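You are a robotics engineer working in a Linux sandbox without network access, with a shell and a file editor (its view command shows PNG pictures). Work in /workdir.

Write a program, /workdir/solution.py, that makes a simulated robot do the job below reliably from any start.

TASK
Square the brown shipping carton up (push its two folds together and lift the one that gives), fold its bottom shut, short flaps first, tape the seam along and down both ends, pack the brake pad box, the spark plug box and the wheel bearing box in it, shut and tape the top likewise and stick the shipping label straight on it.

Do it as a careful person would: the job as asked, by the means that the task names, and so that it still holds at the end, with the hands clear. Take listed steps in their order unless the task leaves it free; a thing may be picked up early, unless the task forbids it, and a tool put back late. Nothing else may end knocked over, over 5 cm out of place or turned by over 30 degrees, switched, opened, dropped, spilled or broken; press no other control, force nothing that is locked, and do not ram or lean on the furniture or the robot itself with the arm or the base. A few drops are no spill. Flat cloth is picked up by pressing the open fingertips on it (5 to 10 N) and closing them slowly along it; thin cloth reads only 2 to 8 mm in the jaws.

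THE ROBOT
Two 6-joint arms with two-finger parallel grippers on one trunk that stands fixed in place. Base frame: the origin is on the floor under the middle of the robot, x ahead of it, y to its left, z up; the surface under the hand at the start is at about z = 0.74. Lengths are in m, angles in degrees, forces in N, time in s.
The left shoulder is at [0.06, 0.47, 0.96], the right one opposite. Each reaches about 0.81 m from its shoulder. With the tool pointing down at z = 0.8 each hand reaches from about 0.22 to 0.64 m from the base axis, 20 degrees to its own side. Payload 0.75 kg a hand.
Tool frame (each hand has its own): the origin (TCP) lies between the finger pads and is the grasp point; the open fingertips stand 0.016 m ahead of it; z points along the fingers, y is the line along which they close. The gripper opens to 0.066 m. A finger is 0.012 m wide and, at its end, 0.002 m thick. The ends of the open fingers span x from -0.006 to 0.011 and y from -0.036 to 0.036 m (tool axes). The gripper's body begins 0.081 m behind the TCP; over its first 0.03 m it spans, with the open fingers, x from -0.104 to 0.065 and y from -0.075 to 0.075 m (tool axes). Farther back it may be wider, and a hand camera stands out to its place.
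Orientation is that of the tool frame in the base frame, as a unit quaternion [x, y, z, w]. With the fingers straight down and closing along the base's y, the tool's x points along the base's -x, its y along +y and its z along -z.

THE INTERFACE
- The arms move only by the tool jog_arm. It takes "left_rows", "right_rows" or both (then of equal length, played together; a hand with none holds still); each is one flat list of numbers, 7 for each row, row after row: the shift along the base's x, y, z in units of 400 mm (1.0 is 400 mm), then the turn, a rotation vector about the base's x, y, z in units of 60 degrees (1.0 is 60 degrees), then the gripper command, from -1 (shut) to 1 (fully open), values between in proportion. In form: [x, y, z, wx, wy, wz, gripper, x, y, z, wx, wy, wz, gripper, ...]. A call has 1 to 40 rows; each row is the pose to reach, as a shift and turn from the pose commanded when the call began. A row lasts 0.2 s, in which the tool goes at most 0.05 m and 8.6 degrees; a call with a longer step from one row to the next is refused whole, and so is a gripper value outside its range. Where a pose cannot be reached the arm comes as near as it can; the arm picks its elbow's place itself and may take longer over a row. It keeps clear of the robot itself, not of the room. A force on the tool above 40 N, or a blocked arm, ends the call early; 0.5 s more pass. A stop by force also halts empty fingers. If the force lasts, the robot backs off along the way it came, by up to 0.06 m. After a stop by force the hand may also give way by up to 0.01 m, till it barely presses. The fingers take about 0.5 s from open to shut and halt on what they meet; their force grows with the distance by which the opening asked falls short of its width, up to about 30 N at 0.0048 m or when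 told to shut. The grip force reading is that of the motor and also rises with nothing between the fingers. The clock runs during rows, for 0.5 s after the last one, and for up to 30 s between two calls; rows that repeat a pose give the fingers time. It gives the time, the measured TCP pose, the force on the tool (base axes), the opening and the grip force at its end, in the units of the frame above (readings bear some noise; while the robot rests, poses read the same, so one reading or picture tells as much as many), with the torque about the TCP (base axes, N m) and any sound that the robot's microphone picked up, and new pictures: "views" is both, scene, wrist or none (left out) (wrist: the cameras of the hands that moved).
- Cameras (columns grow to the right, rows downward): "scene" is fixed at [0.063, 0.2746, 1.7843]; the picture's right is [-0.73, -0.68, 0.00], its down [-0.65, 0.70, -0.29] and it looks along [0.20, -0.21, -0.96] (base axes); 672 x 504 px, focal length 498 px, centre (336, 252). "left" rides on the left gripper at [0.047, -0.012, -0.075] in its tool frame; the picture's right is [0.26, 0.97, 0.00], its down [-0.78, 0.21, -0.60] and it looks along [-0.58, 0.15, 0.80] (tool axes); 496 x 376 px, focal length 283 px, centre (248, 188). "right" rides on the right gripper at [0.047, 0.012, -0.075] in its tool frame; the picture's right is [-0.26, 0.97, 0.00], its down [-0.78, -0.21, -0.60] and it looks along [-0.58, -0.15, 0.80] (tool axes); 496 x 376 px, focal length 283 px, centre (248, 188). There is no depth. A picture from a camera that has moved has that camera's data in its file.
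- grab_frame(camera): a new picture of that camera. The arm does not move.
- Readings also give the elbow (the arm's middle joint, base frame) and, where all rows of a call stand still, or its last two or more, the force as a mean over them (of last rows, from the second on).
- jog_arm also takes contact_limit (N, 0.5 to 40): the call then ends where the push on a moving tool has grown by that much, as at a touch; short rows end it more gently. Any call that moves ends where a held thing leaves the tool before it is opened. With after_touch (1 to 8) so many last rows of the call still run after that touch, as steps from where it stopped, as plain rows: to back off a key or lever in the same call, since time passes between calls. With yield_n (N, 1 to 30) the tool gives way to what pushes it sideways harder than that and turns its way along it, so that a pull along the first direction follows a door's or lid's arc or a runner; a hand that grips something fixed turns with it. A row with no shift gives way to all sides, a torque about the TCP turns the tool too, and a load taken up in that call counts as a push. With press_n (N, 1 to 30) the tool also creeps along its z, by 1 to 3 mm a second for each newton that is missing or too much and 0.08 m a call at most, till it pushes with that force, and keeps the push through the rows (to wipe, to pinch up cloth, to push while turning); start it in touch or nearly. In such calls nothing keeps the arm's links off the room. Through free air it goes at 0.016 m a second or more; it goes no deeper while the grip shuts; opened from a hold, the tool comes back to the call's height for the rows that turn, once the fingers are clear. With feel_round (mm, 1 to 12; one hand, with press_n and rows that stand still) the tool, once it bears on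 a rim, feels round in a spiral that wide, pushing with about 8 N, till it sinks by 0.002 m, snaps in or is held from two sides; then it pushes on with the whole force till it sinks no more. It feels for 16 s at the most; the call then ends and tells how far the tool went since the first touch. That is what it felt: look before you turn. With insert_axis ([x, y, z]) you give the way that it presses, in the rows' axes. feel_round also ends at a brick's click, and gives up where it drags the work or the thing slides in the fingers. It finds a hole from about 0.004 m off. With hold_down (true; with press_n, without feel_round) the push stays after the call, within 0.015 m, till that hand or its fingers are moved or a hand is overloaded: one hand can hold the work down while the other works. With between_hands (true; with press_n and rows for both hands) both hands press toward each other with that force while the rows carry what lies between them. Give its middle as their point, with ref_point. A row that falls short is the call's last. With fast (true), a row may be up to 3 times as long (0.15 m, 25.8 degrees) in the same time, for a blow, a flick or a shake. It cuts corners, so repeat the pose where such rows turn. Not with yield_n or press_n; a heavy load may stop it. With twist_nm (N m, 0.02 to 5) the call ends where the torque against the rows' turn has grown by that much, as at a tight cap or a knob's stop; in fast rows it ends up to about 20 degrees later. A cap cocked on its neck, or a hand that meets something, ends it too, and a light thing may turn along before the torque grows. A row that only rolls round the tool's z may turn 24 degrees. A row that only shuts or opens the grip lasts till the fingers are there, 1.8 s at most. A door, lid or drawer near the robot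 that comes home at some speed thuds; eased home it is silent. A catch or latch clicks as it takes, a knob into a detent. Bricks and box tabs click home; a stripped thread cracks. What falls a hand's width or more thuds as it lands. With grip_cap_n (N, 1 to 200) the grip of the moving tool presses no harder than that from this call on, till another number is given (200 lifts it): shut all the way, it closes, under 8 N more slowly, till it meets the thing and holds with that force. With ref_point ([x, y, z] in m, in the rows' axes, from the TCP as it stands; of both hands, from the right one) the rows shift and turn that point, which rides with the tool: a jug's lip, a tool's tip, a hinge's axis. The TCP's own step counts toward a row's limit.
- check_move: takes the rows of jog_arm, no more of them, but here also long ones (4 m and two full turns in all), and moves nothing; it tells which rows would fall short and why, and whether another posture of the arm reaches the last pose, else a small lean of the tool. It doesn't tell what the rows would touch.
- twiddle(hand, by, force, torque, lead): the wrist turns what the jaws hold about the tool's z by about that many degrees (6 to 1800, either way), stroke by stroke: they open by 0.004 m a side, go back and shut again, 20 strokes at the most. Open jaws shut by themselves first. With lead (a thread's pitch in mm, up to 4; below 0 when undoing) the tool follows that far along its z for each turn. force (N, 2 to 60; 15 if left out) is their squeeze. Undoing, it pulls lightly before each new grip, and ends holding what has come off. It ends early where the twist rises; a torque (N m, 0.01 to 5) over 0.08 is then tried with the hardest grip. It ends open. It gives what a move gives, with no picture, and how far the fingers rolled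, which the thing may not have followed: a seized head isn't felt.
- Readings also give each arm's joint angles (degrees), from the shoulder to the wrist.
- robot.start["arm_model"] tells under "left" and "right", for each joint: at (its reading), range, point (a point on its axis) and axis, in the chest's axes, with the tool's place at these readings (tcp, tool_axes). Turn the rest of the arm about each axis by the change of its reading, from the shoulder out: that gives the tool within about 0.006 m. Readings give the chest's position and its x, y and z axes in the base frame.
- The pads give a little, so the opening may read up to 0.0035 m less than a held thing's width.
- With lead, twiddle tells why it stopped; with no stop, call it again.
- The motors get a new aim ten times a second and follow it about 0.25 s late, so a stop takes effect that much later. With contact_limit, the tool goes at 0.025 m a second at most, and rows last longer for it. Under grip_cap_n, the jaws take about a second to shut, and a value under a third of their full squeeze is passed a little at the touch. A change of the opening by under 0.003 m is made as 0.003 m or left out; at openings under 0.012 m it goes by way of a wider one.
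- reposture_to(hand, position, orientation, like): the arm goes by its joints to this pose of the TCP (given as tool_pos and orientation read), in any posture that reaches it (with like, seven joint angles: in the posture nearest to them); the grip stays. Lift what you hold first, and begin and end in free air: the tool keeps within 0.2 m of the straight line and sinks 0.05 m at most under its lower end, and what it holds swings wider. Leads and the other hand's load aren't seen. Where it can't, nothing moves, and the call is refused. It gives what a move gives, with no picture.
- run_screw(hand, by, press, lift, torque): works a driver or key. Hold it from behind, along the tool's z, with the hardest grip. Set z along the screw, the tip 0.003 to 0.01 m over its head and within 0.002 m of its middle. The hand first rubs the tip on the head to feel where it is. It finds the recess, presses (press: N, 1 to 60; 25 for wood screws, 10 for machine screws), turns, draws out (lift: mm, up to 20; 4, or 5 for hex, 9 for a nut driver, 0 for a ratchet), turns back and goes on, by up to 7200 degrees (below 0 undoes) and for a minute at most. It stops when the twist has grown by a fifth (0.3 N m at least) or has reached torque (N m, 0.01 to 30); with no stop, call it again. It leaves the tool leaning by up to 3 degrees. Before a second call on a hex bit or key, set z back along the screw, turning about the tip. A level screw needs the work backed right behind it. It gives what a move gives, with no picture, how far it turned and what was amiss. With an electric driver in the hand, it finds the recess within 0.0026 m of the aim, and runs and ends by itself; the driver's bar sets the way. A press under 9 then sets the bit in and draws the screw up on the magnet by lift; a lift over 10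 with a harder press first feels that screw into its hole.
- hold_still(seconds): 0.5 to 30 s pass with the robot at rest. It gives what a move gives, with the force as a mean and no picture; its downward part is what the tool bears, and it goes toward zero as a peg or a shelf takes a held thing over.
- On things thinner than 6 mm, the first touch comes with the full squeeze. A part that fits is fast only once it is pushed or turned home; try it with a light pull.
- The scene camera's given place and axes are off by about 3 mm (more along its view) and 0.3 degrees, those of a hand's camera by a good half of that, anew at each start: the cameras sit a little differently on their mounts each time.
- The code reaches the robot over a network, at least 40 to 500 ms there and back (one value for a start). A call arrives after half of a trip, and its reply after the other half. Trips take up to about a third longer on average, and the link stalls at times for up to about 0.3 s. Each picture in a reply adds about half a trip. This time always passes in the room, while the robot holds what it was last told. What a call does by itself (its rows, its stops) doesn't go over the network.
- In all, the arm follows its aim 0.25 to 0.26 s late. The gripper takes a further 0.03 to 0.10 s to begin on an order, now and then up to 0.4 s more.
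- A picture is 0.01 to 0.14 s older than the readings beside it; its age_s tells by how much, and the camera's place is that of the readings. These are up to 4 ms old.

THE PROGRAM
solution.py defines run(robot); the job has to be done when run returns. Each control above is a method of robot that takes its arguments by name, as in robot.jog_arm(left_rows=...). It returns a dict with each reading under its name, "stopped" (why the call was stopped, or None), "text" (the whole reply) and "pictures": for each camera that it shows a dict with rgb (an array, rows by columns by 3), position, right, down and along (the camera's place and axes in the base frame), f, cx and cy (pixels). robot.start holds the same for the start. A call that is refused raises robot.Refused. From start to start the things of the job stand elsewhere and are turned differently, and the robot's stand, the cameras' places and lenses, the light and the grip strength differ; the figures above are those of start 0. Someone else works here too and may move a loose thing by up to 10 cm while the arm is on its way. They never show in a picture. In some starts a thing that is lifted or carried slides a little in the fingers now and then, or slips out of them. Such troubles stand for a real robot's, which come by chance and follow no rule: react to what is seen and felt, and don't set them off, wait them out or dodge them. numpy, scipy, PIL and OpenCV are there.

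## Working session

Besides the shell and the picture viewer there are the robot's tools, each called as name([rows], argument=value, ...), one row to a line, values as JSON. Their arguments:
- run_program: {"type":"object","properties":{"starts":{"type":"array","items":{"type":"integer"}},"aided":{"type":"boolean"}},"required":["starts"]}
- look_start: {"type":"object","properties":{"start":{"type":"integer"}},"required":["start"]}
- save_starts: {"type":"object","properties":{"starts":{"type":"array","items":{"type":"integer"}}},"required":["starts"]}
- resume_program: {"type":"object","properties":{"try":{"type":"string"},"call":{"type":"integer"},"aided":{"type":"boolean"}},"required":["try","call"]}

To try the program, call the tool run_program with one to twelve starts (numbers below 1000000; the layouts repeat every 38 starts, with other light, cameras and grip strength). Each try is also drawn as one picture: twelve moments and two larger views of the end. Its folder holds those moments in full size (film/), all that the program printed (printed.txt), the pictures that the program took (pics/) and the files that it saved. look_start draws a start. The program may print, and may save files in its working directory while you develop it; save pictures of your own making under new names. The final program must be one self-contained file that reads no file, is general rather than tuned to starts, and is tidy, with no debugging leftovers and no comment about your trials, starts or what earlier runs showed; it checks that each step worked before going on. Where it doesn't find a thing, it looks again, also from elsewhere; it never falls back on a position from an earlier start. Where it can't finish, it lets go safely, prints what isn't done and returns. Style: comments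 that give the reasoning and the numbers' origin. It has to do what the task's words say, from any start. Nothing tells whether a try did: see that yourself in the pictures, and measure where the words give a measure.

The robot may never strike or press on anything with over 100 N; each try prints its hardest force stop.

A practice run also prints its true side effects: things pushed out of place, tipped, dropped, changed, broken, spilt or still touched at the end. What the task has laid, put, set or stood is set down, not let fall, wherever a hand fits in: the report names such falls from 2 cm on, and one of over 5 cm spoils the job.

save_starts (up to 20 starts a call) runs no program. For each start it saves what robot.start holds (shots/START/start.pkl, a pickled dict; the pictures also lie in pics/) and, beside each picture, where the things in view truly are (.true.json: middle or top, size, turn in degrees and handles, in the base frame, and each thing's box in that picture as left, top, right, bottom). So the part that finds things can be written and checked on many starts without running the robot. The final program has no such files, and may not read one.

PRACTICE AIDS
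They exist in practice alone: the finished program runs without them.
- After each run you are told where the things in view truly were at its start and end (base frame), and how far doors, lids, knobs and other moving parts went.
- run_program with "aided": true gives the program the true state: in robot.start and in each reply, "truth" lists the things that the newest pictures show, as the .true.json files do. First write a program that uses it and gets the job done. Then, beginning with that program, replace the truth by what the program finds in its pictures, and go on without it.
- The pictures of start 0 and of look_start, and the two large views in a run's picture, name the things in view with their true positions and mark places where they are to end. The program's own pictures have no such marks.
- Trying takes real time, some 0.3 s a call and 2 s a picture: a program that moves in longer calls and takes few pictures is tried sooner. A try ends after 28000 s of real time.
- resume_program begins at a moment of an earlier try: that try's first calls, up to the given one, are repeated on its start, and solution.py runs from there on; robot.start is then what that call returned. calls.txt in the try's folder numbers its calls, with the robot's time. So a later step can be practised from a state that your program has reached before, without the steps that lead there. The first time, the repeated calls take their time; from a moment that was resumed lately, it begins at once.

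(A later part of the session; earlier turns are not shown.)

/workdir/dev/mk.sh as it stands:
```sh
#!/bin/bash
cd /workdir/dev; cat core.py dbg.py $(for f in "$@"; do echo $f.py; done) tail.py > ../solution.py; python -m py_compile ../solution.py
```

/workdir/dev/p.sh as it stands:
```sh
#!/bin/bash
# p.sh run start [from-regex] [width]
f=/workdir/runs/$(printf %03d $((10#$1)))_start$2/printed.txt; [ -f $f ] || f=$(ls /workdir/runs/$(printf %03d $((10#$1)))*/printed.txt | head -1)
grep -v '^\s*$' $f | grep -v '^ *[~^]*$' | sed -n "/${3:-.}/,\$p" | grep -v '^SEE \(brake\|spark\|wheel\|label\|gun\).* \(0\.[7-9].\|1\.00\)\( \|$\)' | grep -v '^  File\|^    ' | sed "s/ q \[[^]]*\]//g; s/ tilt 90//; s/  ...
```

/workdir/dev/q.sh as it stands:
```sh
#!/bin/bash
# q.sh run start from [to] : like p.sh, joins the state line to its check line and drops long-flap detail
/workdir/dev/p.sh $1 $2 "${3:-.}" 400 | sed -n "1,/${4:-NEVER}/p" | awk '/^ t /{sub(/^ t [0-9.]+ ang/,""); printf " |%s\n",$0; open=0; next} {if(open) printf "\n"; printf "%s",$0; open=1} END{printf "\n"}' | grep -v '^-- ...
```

```bash
cd /workdir && W=150 dev/q.sh 088 7 "tape the bottom" | head -120; wc -l src/*.py; cat src/mk.sh
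```

```text
===== tape the bottom 324.6
SEE carton (.3429,-.0006,-21.9) .85 corner 86.5
close [1. 15. -8.] [.7 1.2 2.6] .7
CLIP 2 r [156 5 20] [91 2 85]
CLIP 1 r [156 5 20] [82 2 94]
CLIP 1 r [156 5 20] [97 3 79]
CLIP 1 r [156 5 20] [102 3 74]
CLIP 4 r [159 7 18] [128 6 48]
 r [-2 -2 0] F [-4 1 4]
width .0218
CLIP 2 r [112 2 65] [134 2 42]
-- sight | rol 125 -1 40 | F 6 11 0 | TRUE 115 -22 48 psi -1 hv -21 t90 box 10 4 w21.8 
seam [1. 2. -0.] [-1.6 .9 2.5] [.44 .22]
close [-13. -18. 11.] [2. 8.9 .5] .79
-- 90 35 8 0 0 0 -85 | rol 92 -71 25 | F -3 -6 -8 | TRUE 77 -93 31 psi 6 hv -91 t90 w21.8 
-- sight | rol 125 16 30 | F -6 -10 -10 | TRUE 110 -5 39 psi -2 hv -5 t90 box 10 4 w21.8 
seam [1. 2. -0.] [-1.5 .8 2.9] [.45 .22]
close [-17. 4. 2.] [3.3 12.9 1.3] .78
-- 136 -47 0 -3 | rol 142 13 -58 | F 9 8 -3 | TRUE 138 -1 -51 psi 1 hv -9 t92 w21.9 
-- 136 -45 0 -5 | rol 133 14 -57 | F 7 1 -7 | TRUE 138 -2 -51 psi 3 hv -7 t92 w22.4 r
-- 115 28 8 0 0 8 | rol 115 14 17 | F 5 9 0 | TRUE 103 -5 18 psi 6 hv -7 t90 w21.9 r
-- 85 8 8 -2 9 8 | rol 83 17 7 | F 4 5 11 | TRUE 68 -6 9 psi 6 hv -7 t90 w21.8 rr
-- 55 8 8 -2 9 8 | rol 47 14 8 | F 4 6 6 | TRUE 30 -11 10 psi 4 hv -4 t88 w21.8 r
-- 0 8 8 -2 9 8 | rol -7 14 9 | F 2 5 6 | TRUE -27 -11 10 psi 4 hv -3 t88 w21.8 rr
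-- -70 8 8 -2 9 8 | rol -75 12 10 | F 2 -5 4 | TRUE -98 -12 9 psi 4 hv -6 t88 w21.9 rr
-- -100 8 50 -1 9 11 | rol -110 8 -3 | F 6 -9 -4 | TRUE -114 -69 16 psi 54 hv 36 t69 w23.6 rr
-- -108 8 50 -1 9 11 | rol -118 8 -3 | F 5 -10 -3 | TRUE -121 -69 17 psi 55 hv 36 t69 w23.6 
-- -116 8 50 -1 9 11 | rol -129 8 -7 | F 6 -9 -6 | TRUE -163 -67 -15 psi 41 hv 34 t77 w22.3 
-- -124 8 50 -1 9 11 | rol -136 7 -7 | F 5 -7 -6 | TRUE -170 -67 -15 psi 41 hv 34 t77 w21.9 
-- -132 8 50 -1 9 11 | rol -144 7 -7 | F 7 -10 -8 | TRUE -177 -64 -16 psi 41 hv 33 t77 w21.9 
-- -140 8 50 -1 9 11 | rol -153 7 -8 | F 7 -11 -7 | TRUE -186 -64 -16 psi 41 hv 33 t77 w21.9 s
-- -148 8 50 -1 9 11 | rol -161 7 -8 | F 8 -11 -6 | TRUE -192 -65 -15 psi 42 hv 34 t77 w21.9 
-- -156 8 50 -1 9 11 | rol -169 8 -7 | F 9 -12 -7 | TRUE -200 -62 -14 psi 42 hv 35 t77 w21.9 
-- -164 8 50 -1 9 11 | rol -176 8 -7 | F 9 -12 -7 | TRUE -207 -62 -14 psi 42 hv 35 t77 w21.9 
-- -164 -12 56 1 | rol -172 18 -10 | F -8 10 -4 | TRUE -189 -55 -22 psi 51 hv 14 t80 w21.9 
-- -164 -12 56 5 | rol -155 20 -7 | F -5 7 -6 | TRUE -173 -55 -19 psi 52 hv 19 t79 w21.9 
-- -164 -12 56 5 | rol -128 19 -7 | F -8 10 -3 | TRUE -147 -56 -19 psi 52 hv 21 t79 w21.9 
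-- -164 -12 56 6 | rol -111 19 -7 | F -9 9 -4 | TRUE -143 -61 -30 psi 46 hv 15 t81 w22.8 
-- -164 -24 56 6 | rol -111 20 -16 | F -13 8 -2 | TRUE -144 -66 -39 psi 46 hv 12 t82 w23 
-- -164 -36 56 6 | rol -109 20 -22 | F -7 1 1 | TRUE -144 -68 -47 psi 45 hv 12 t82 w23 
-- -164 -48 56 6 | rol -109 20 -36 | F -7 0 0 | TRUE -145 -71 -59 psi 45 hv 12 t82 w23.1 
-- -164 -58 56 6 | rol -108 20 -46 | F -8 1 0 | TRUE -145 -71 -69 psi 45 hv 12 t82 w23.1 
-- -164 -58 48 6 | rol -113 21 -48 | F -13 9 -2 | TRUE -152 -70 -66 psi 37 hv 11 t80 w23.1 
-- -164 -58 40 6 | rol -113 22 -43 | F -12 8 1 | TRUE -157 -68 -56 psi 29 hv 11 t79 w23.1 
-- -164 -58 30 6 | rol -113 24 -40 | F -11 5 2 | TRUE -159 -63 -45 psi 18 hv 9 t78 w23.1 
-- -194 -58 35 | rol -143 18 -49 | F 5 -7 -6 | TRUE -180 -61 -58 psi 25 hv 7 t79 w22.6 
-- -194 40 30 | rol -140 18 43 | F 0 0 -8 | TRUE -177 -53 36 psi 21 hv 8 t79 w22.4 
SEE carton (.3483,-.0026,-22.1) .81 corner 87.1
strip 1
strip .076
Traceback (most recent call last):
<run_path>.Trouble: the tape does not reach down the near end
   38 src/dbg.py
   46 src/dbg_eyes.py
  377 src/p1_arms.py
  105 src/p2_things.py
  317 src/p3_eyes.py
  674 src/p4_job.py
 1557 total
#!/bin/bash
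# mk.sh main.py : debug build
cd /workdir/src; cat p1_arms.py dbg.py p2_things.py $(ls p3_*.py 2>/dev/null) p4_job.py dbg_eyes.py "$@" > ../solution.py; python -m py_compile ../solution.py
```

```bash
cd /workdir && cat src/p1_arms.py
```

```text
import functools
import math
import re

import cv2
import numpy as np
from scipy import ndimage, optimize
from scipy.spatial.transform import Rotation

X, Y, Z = np.eye(3)
TABLE = 0.74
OPEN = 0.066


class Trouble(Exception):
    """A step did not go as it should."""


class Halted(Trouble):
    """The robot ended a move early."""


# ------------------------------------------------------------------ geometry

def unit(v):
    return np.asarray(v, float) / np.linalg.norm(v)


def rot(axis, degrees):
    return Rotation.from_rotvec(unit(axis) * math.radians(degrees)).as_matrix()


def sin(degrees):
    return math.sin(math.radians(degrees))


def cos(degrees):
    return math.cos(math.radians(degrees))


def heading(degrees):
    return np.array([cos(degrees), sin(degrees), 0.0])


def azimuth(v):
    return math.degrees(math.atan2(v[1], v[0]))


def wrap(degrees, period=360.0):
    return (degrees + period / 2) % period - period / 2


def turn_between(a, b):
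    """Rotation vector, in degrees, that takes orientation a to b."""
    return np.degrees(Rotation.from_matrix(b @ a.T).as_rotvec())


def turned(axes, by):
    return Rotation.from_rotvec(np.radians(by)).as_matrix() @ axes


DOWN = np.diag([-1.0, 1.0, -1.0])
TIP = np.array([0.0, 0.0, 0.0155])      # the ends of the shut fingers, in the tool frame


def tilt(toward, lean, roll=0.0):
    """Fingers leaning off straight down so that they point toward an azimuth.
    Roll 0: jaws side by side, camera underneath; +-90: one jaw over the other."""
    return rot(Z, toward) @ rot(Y, -lean) @ DOWN @ rot(Z, roll)


def at(point, axes, offset=TIP):
    """The tool pose that puts a point of the tool at a place."""
    return np.asarray(point, float) - axes @ offset, axes


def jaw(axes, toward, back=0.0, opening=OPEN):
    """The tool-frame place of the end of that open finger which lies toward a direction;
    with back, of a point that far up its outer face, which slopes by 24 degrees."""
    return np.array([0, (opening / 2 + 0.445 * back) * np.sign(axes[:, 1] @ toward), TIP[2] - back])


# ------------------------------------------------------------------ the arms

# Link lengths and joint ranges as robot.start["arm_model"] gives them.
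UPPER, FORE, HAND, ELBOW_OFFSET = 0.3059, 0.300, 0.1998, 11.31
REACH = UPPER + FORE - 0.013        # of the wrist, short of a straight elbow
JOINT_RANGE = np.array([[-175, 175], [-104, 70], [2, 178], [-175, 175], [-105, 126], [-175, 175]])
# How far each joint stays behind its command by friction (degrees) and how far it gives
# (degrees per N m). These and the weights in Arm.sag are fitted to the joints' readings.
FRICTION = np.array([0.27, 0.50, 0.42, 0.11, 0.11, 0.28])
SOFTNESS = np.array([0.82, 0.30, 0.30, 0.75, 0.30, 2.0])


def joint_room(q):
    return np.minimum(q - JOINT_RANGE[:, 0], JOINT_RANGE[:, 1] - q).min()


class Arm:
    """One arm's readings, and a model of it that tells which command brings the tool to a pose
    with a given push. The joints are so soft (up to 6 mm for each newton) that a push is best
    made by adding the joints' give to the command."""

    def __init__(self, name, reading):
        self.name = name
        self.side = 1 if name == 'left' else -1
        self.shoulder = np.array([0.06, 0.47 * self.side, 0.96])
        self.read(reading)
        self.grip = self.width
        self.slack = np.zeros(6)
        self.push = np.zeros(3)         # the force that the tool is to exert,
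        self.contact = TIP              # at this point of the tool
        self.load, self.load_at = 0.0, np.zeros(3)
        self.holding = None
        self.learn()

    def read(self, reading):
        self.pos = np.array(reading[self.name + '_tool_pos'], float)
        self.axes = Rotation.from_quat(reading[self.name + '_orientation']).as_matrix()
        self.force = np.array(reading[self.name + '_wrist_force'], float)
        self.width = reading[self.name + '_width']
        q = np.delete(reading[self.name + '_joint angles'], 2).astype(float)
        q[[0, 3, 5]] *= -self.side      # the left arm counts its rolling joints the other way
        self.joints = self.inverse(self.pos, self.axes, q)

    def point(self):
        return self.pos + self.axes @ self.contact

    def lag(self):
        """How far the contact point stays behind its aim."""
        return self.aim[0] + self.aim[1] @ self.contact - self.point()

    def forward(self, q):
        waist = rot(Z, q[0])
        fore = waist @ rot(Y, q[1] + q[2])
        axes = fore @ rot(Z, q[3]) @ rot(Y, q[4]) @ rot(Z, q[5])
        elbow = self.shoulder + UPPER * (waist @ rot(Y, q[1] + ELBOW_OFFSET))[:, 2]
        return elbow + FORE * fore[:, 2] + HAND * axes[:, 2], axes

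    def inverse(self, pos, axes, near=None):
        w = pos - HAND * axes[:, 2] - self.shoulder
        d = min(np.linalg.norm(w), UPPER + FORE - 1e-6)
        waist = azimuth(w)
        pitch = math.degrees(math.atan2(math.hypot(w[0], w[1]), w[2]))
        upper = pitch - math.degrees(math.acos((UPPER ** 2 + d * d - FORE ** 2) / (2 * UPPER * d)))
        fore = pitch + math.degrees(math.acos((FORE ** 2 + d * d - UPPER ** 2) / (2 * FORE * d)))
        m = (rot(Z, waist) @ rot(Y, fore)).T @ axes
        wrist = np.degrees([math.atan2(m[1, 2], m[0, 2]), math.acos(np.clip(m[2, 2], -1, 1)),
                            math.atan2(m[2, 1], -m[2, 0])])
        if near is not None:            # the wrist reaches each orientation in two ways
            both = [near[3:] + wrap(c - near[3:]) for c in (wrist, wrist * [1, -1, 1] + [180, 0, 180])]
            wrist = min(both, key=lambda c: np.abs(c - near[3:]).sum())
        return np.r_[waist, upper - ELBOW_OFFSET, fore - upper + ELBOW_OFFSET, wrist]

    def within_reach(self, pos, axes, *rest, about=np.zeros(3)):
        """The same pose, with the hand leaning about one of its points till the wrist can get there."""
        for _ in range(100):
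            wrist = pos - HAND * axes[:, 2] - self.shoulder
            if np.linalg.norm(wrist) <= REACH:
                break
            pos, axes = at(pos + axes @ about, rot(np.cross(axes[:, 2], wrist), 0.5) @ axes, about)
        return (pos, axes, *rest)

    def posture(self, poses):
        """The joint angles for the first of these poses from which the arm can follow them all,
        and the room in degrees that is left to the joints' ends on the way."""
        q = self.inverse(*poses[0][:2])
        choices = []
        for first in (q, np.r_[q[:3], wrap(q[3:] * [1, -1, 1] + [180, 0, 180])]):
            now, room = first, np.inf
            for pose in poses:
                now = self.inverse(*pose[:2], now)
                room = min(room, joint_room(now))
            choices.append((first, room))
        return min(choices, key=lambda c: abs(c[0][3]) + 50 * max(0, 8 - c[1]))

    def sag(self, q):
        """Degrees to add to each joint to make up for the arm's weight."""
        upper, fore, roll, bend = q[1] + ELBOW_OFFSET, q[1] + q[2], q[3], q[4]
        elbow, wrist = UPPER * sin(upper), FORE * sin(fore)
        hand = HAND * (sin(fore) * cos(bend) + cos(fore) * cos(roll) * sin(bend))
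        return np.array([0, -2.9 * elbow - 1.8 * wrist - 1.3 * hand, -1.8 * wrist - 1.0 * hand,
                         2.5 * HAND * sin(fore) * sin(roll) * sin(bend),
                         -1.6 * HAND * (cos(fore) * sin(bend) + sin(fore) * cos(roll) * cos(bend)), 0])

    def levers(self, q, offset):
        """Metres that a point of the tool moves for a radian of each joint."""
        places = np.array([pos + axes @ offset for pos, axes in map(self.forward, q + 0.01 * np.eye(7, 6, -1))])
        return (places[1:] - places[0]) / math.radians(0.01)

    def give(self):
        """Metres that the contact point gives for each newton, as a matrix."""
        levers = self.levers(self.joints, self.contact)
        return levers.T @ np.diag(np.radians(SOFTNESS)) @ levers

    def lead(self, q, slack, push):
        """The command under which the joints come to rest at q."""
        q = q + self.sag(q) + slack
        if push.any():
            q = q + SOFTNESS * (self.levers(q, self.contact) @ push)
        if self.load:
            q = q + SOFTNESS * self.levers(q, self.load_at)[:, 2] * self.load
        return self.forward(q)

    def follow(self, pos, axes, before):
        """The joint angles for the next pose of a path. With the wrist nearly straight, its two rolling
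        joints would whirl against each other, and the robot gives up. One can stand in for the other
        there, so they are kept slow and off their ends at the cost of a slight turn of the hand."""
        q = self.inverse(pos, axes, before)
        pace, limit = 8 + abs(q[4]), 172 - 30 / (1 + abs(q[4]))
        roll = np.clip(q[3], before[3] - pace, before[3] + pace)
        last = q[5] + (q[3] - roll) * cos(q[4])
        roll = np.clip(roll + (last - np.clip(last, -limit, limit)) * cos(q[4]), -limit, limit)
        eased = np.r_[q[:3], roll, q[4] * cos(q[3] - roll), np.clip(q[5] + (q[3] - roll) * cos(q[4]), -limit, limit)]
        eased = np.clip(eased, *(JOINT_RANGE + [2, -2]).T)
        if not np.allclose(eased, q): CLIPS.append((self.name, np.round(q), np.round(eased)))  # DEBUG
        return q if np.allclose(eased, q) else self.shift_to(pos, eased)

    def steps(self, path):
        """Commands for a dense path of (pos, axes, opening, push)."""
        before, slack, out = self.inverse(*self.aim, self.joints), self.slack, []
        for pos, axes, grip, push in path:
            q = self.follow(pos, axes, before)
            slack = np.clip(slack + 15 * (q - before), -FRICTION, FRICTION)
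            before = q
            out.append((*self.lead(q, slack, push), grip, push, slack, self.forward(q)))
        return out

    def shift_to(self, pos, q):
        """Bring the tool to a place by the shoulder and elbow alone, keeping off their ends and
        keeping the wrist from over the shoulder, where the arm would whirl round."""
        now = q.copy()
        for _ in range(6):
            pos = pos + max(0, 0.09 - UPPER * sin(now[1] + ELBOW_OFFSET) - FORE * sin(now[1] + now[2])) * heading(now[0])
            levers = self.levers(now, np.zeros(3))[:3]
            now[:3] += np.degrees(np.linalg.solve(levers @ levers.T + 0.002 * np.eye(3), levers @ (pos - self.forward(now)[0])))
            now = np.clip(now, np.minimum(q, JOINT_RANGE[:, 0] + 20), np.maximum(q, JOINT_RANGE[:, 1] - 20))
        return now

    def way_to(self, pos, q):
        """Poses that take the tool to a place in a straight line while the wrist's joints turn
        evenly to those of q. Unlike an even turn of the tool, this can pass a straight wrist."""
        start = self.inverse(*self.aim, self.joints)
        count = math.ceil(max(np.abs(q - start).sum() / 9, np.linalg.norm(pos - self.aim[0]) / 0.04, 1))
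        return [self.forward(self.shift_to(self.aim[0] + f * (pos - self.aim[0]), start + f * (q - start)))
                for f in np.arange(1, count + 1) / count]

    def learn(self):
        """In free air, whatever is left between aim and reading is an error in the estimate of
        the robot's command, from which all rows count."""
        self.command = self.lead(self.joints, self.slack, self.push)
        self.aim = (self.pos, self.axes)

    def rebase(self):
        """After a stop the robot takes the measured pose as its command."""
        self.command = self.aim = (self.pos, self.axes)
        self.push = np.zeros(3)
        self.slack = np.clip(-self.sag(self.joints), -FRICTION, FRICTION)


class Rig:
    """Moves both arms along waypoints (pos, axes, opening, push); None keeps a value."""

    def __init__(self, robot):
        self.robot = robot
        self.left, self.right = self.arms = Arm('left', robot.start), Arm('right', robot.start)
        self.heard = []
        self.time = robot.start['time_s']  # DEBUG

    def note(self, reading):
        for arm in self.arms:
            arm.read(reading)
        self.heard += re.findall(r'\w+', ' '.join(re.findall(r'heard: (.*)', reading['text'])))
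        self.time = reading['time_s']  # DEBUG
        remark(reading)  # DEBUG

    def move(self, paths, speed=0.15, turn=35.0, touching=False, wait=0, **options):
        paths = {a: [w] if isinstance(w, tuple) else list(w) for a, w in paths.items()}
        dense = {a: [] for a in paths}
        now = {a: (*a.aim, a.grip, a.push) for a in paths}
        for i in range(max(map(len, paths.values()))):
            goal = {a: tuple(old if new is None else np.asarray(new, float)
                             for old, new in zip(now[a], (*w[min(i, len(w) - 1)], None, None, None)))
                    for a, w in paths.items()}
            turns = {a: turn_between(now[a][1], goal[a][1]) for a in paths}
            seconds = max(max(np.linalg.norm(goal[a][0] - now[a][0]) / speed, np.linalg.norm(turns[a]) / turn,
                              np.linalg.norm(goal[a][3] - now[a][3]) / 15) for a in paths)
            count = max(1, math.ceil(seconds / 0.2 - 1e-6))
            for a in paths:
                for f in np.arange(1, count + 1) / count:
                    pos, grip, push = (now[a][k] + f * (goal[a][k] - now[a][k]) for k in (0, 2, 3))
                    dense[a].append(a.within_reach(pos, turned(now[a][1], f * turns[a]), grip, push))
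            now = goal
        self.play({a: a.steps(dense[a] + dense[a][-1:] * wait) for a in paths}, options)
        if not touching:
            for a in paths:
                a.learn()

    def play(self, wanted, options, patience=4):
        clips()  # DEBUG
        steps, last = {a: [] for a in wanted}, {a: a.command for a in wanted}
        for row in zip(*wanted.values()):       # a row may be 0.05 m and 8.6 degrees long
            row = dict(zip(wanted, row))
            turns = {a: turn_between(last[a][1], row[a][1]) for a in row}
            count = max(math.ceil(max(np.linalg.norm(row[a][0] - last[a][0]) / 0.049,
                                      np.linalg.norm(turns[a]) / 8.5, 0.1)) for a in row)
            for a in row:
                steps[a] += [(last[a][0] + f * (row[a][0] - last[a][0]), turned(last[a][1], f * turns[a]), *row[a][2:])
                             for f in np.arange(1, count + 1) / count]
            last = row
        total, first = len(next(iter(steps.values()))), 0
        while first < total:
            end = first + 1                     # a call takes 40 rows, and turns of under 180 degrees
            while end < min(total, first + 40) and all(
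                    np.linalg.norm(turn_between(a.command[1], steps[a][end][1])) < 170 for a in steps):
                end += 1
            rows = {a.name + '_rows': [float(x) for pos, axes, grip, *_ in steps[a][first:end]
                                       for x in (*(pos - a.command[0]) / 0.4, *turn_between(a.command[1], axes) / 60,
                                                 np.clip(2 * grip / OPEN - 1, -1, 1))] for a in steps}
            reading = self.robot.jog_arm(**rows, **options)
            self.note(reading)
            short = re.search(r'(left|right) hand out of reach.*?row (\d+).*', reading['text'])
            if short:
                end = first + int(short.group(2))
            for a in steps:
                pos, axes, a.grip, a.push, a.slack, a.aim = steps[a][end - 1]
                a.command = (pos, axes)
            if reading['stopped']:
                for a in steps:
                    a.rebase()
                why = str(reading['stopped'])
                if 'left the tool' not in why or any(a.holding and a.name + ' hand' in why for a in steps):
                    raise Halted(why)
                row = first + int(re.search(r'row (\d+)', why).group(1)) - 1        # nothing was meant to be held
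                return self.play({a: steps[a][min(row, total - 1):] for a in steps}, options, patience)
            if short:                           # that ended the call; the rows after it may well be reached
                getattr(self, short.group(1)).learn()
                if not patience:
                    raise Halted(short.group())
                return self.play({a: steps[a][end:] for a in steps}, options, patience - 1)
            first = end

    def travel(self, goals):
        """Go through free air to the first of each arm's poses, in a posture that suits them all."""
        goals = {a: [a.within_reach(*pose) for pose in ([g] if isinstance(g, tuple) else g)] for a, g in goals.items()}
        postures = {a: a.posture(g)[0] for a, g in goals.items()}
        self.move({a: [(*pose, *g[0][2:3]) for pose in a.way_to(g[0][0], postures[a])] for a, g in goals.items()},
                  speed=0.25, turn=42)
        for a, q in postures.items():
            if abs(q[4]) > 15 and abs(a.joints[3] - q[3]) > 90:     # the wrist went round the other way
                print('REPOSTURE', a.name, np.round(a.joints), np.round(q))  # DEBUG
                self.note(self.robot.reposture_to(
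                    hand=a.name, position=a.command[0].tolist(), orientation=Rotation.from_matrix(a.command[1]).as_quat().tolist(),
                    like=np.insert(q * [-a.side, 1, 1, -a.side, 1, -a.side], 2, 0).tolist()))
                a.learn()

    def place(self, paths, within=0.0012, **options):
        """Move through free air, and correct until the readings are on the last waypoint."""
        self.move(paths, **options)
        goals = {a: (w if isinstance(w, tuple) else w[-1])[:2] for a, w in paths.items()}
        for _ in range(3):
            off = {a: g for a, g in goals.items() if np.linalg.norm(g[0] - a.pos) > within}
            if off:
                self.move(off)
        if any(np.linalg.norm(g[0] - a.pos) > 0.01 for a, g in goals.items()):
            raise Halted('a hand does not get to its place')

    def grip(self, arm, opening, newtons=200):
        self.move({arm: (None, None, opening)}, touching=True, wait=6 if newtons < 200 else 4, grip_cap_n=newtons)

    def wait(self, seconds):
        self.note(self.robot.hold_still(seconds=seconds))

    def look(self, camera='scene'):
        reading = self.robot.grab_frame(camera=camera)
        self.last = reading  # DEBUG
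        return reading['pictures'][camera]
```

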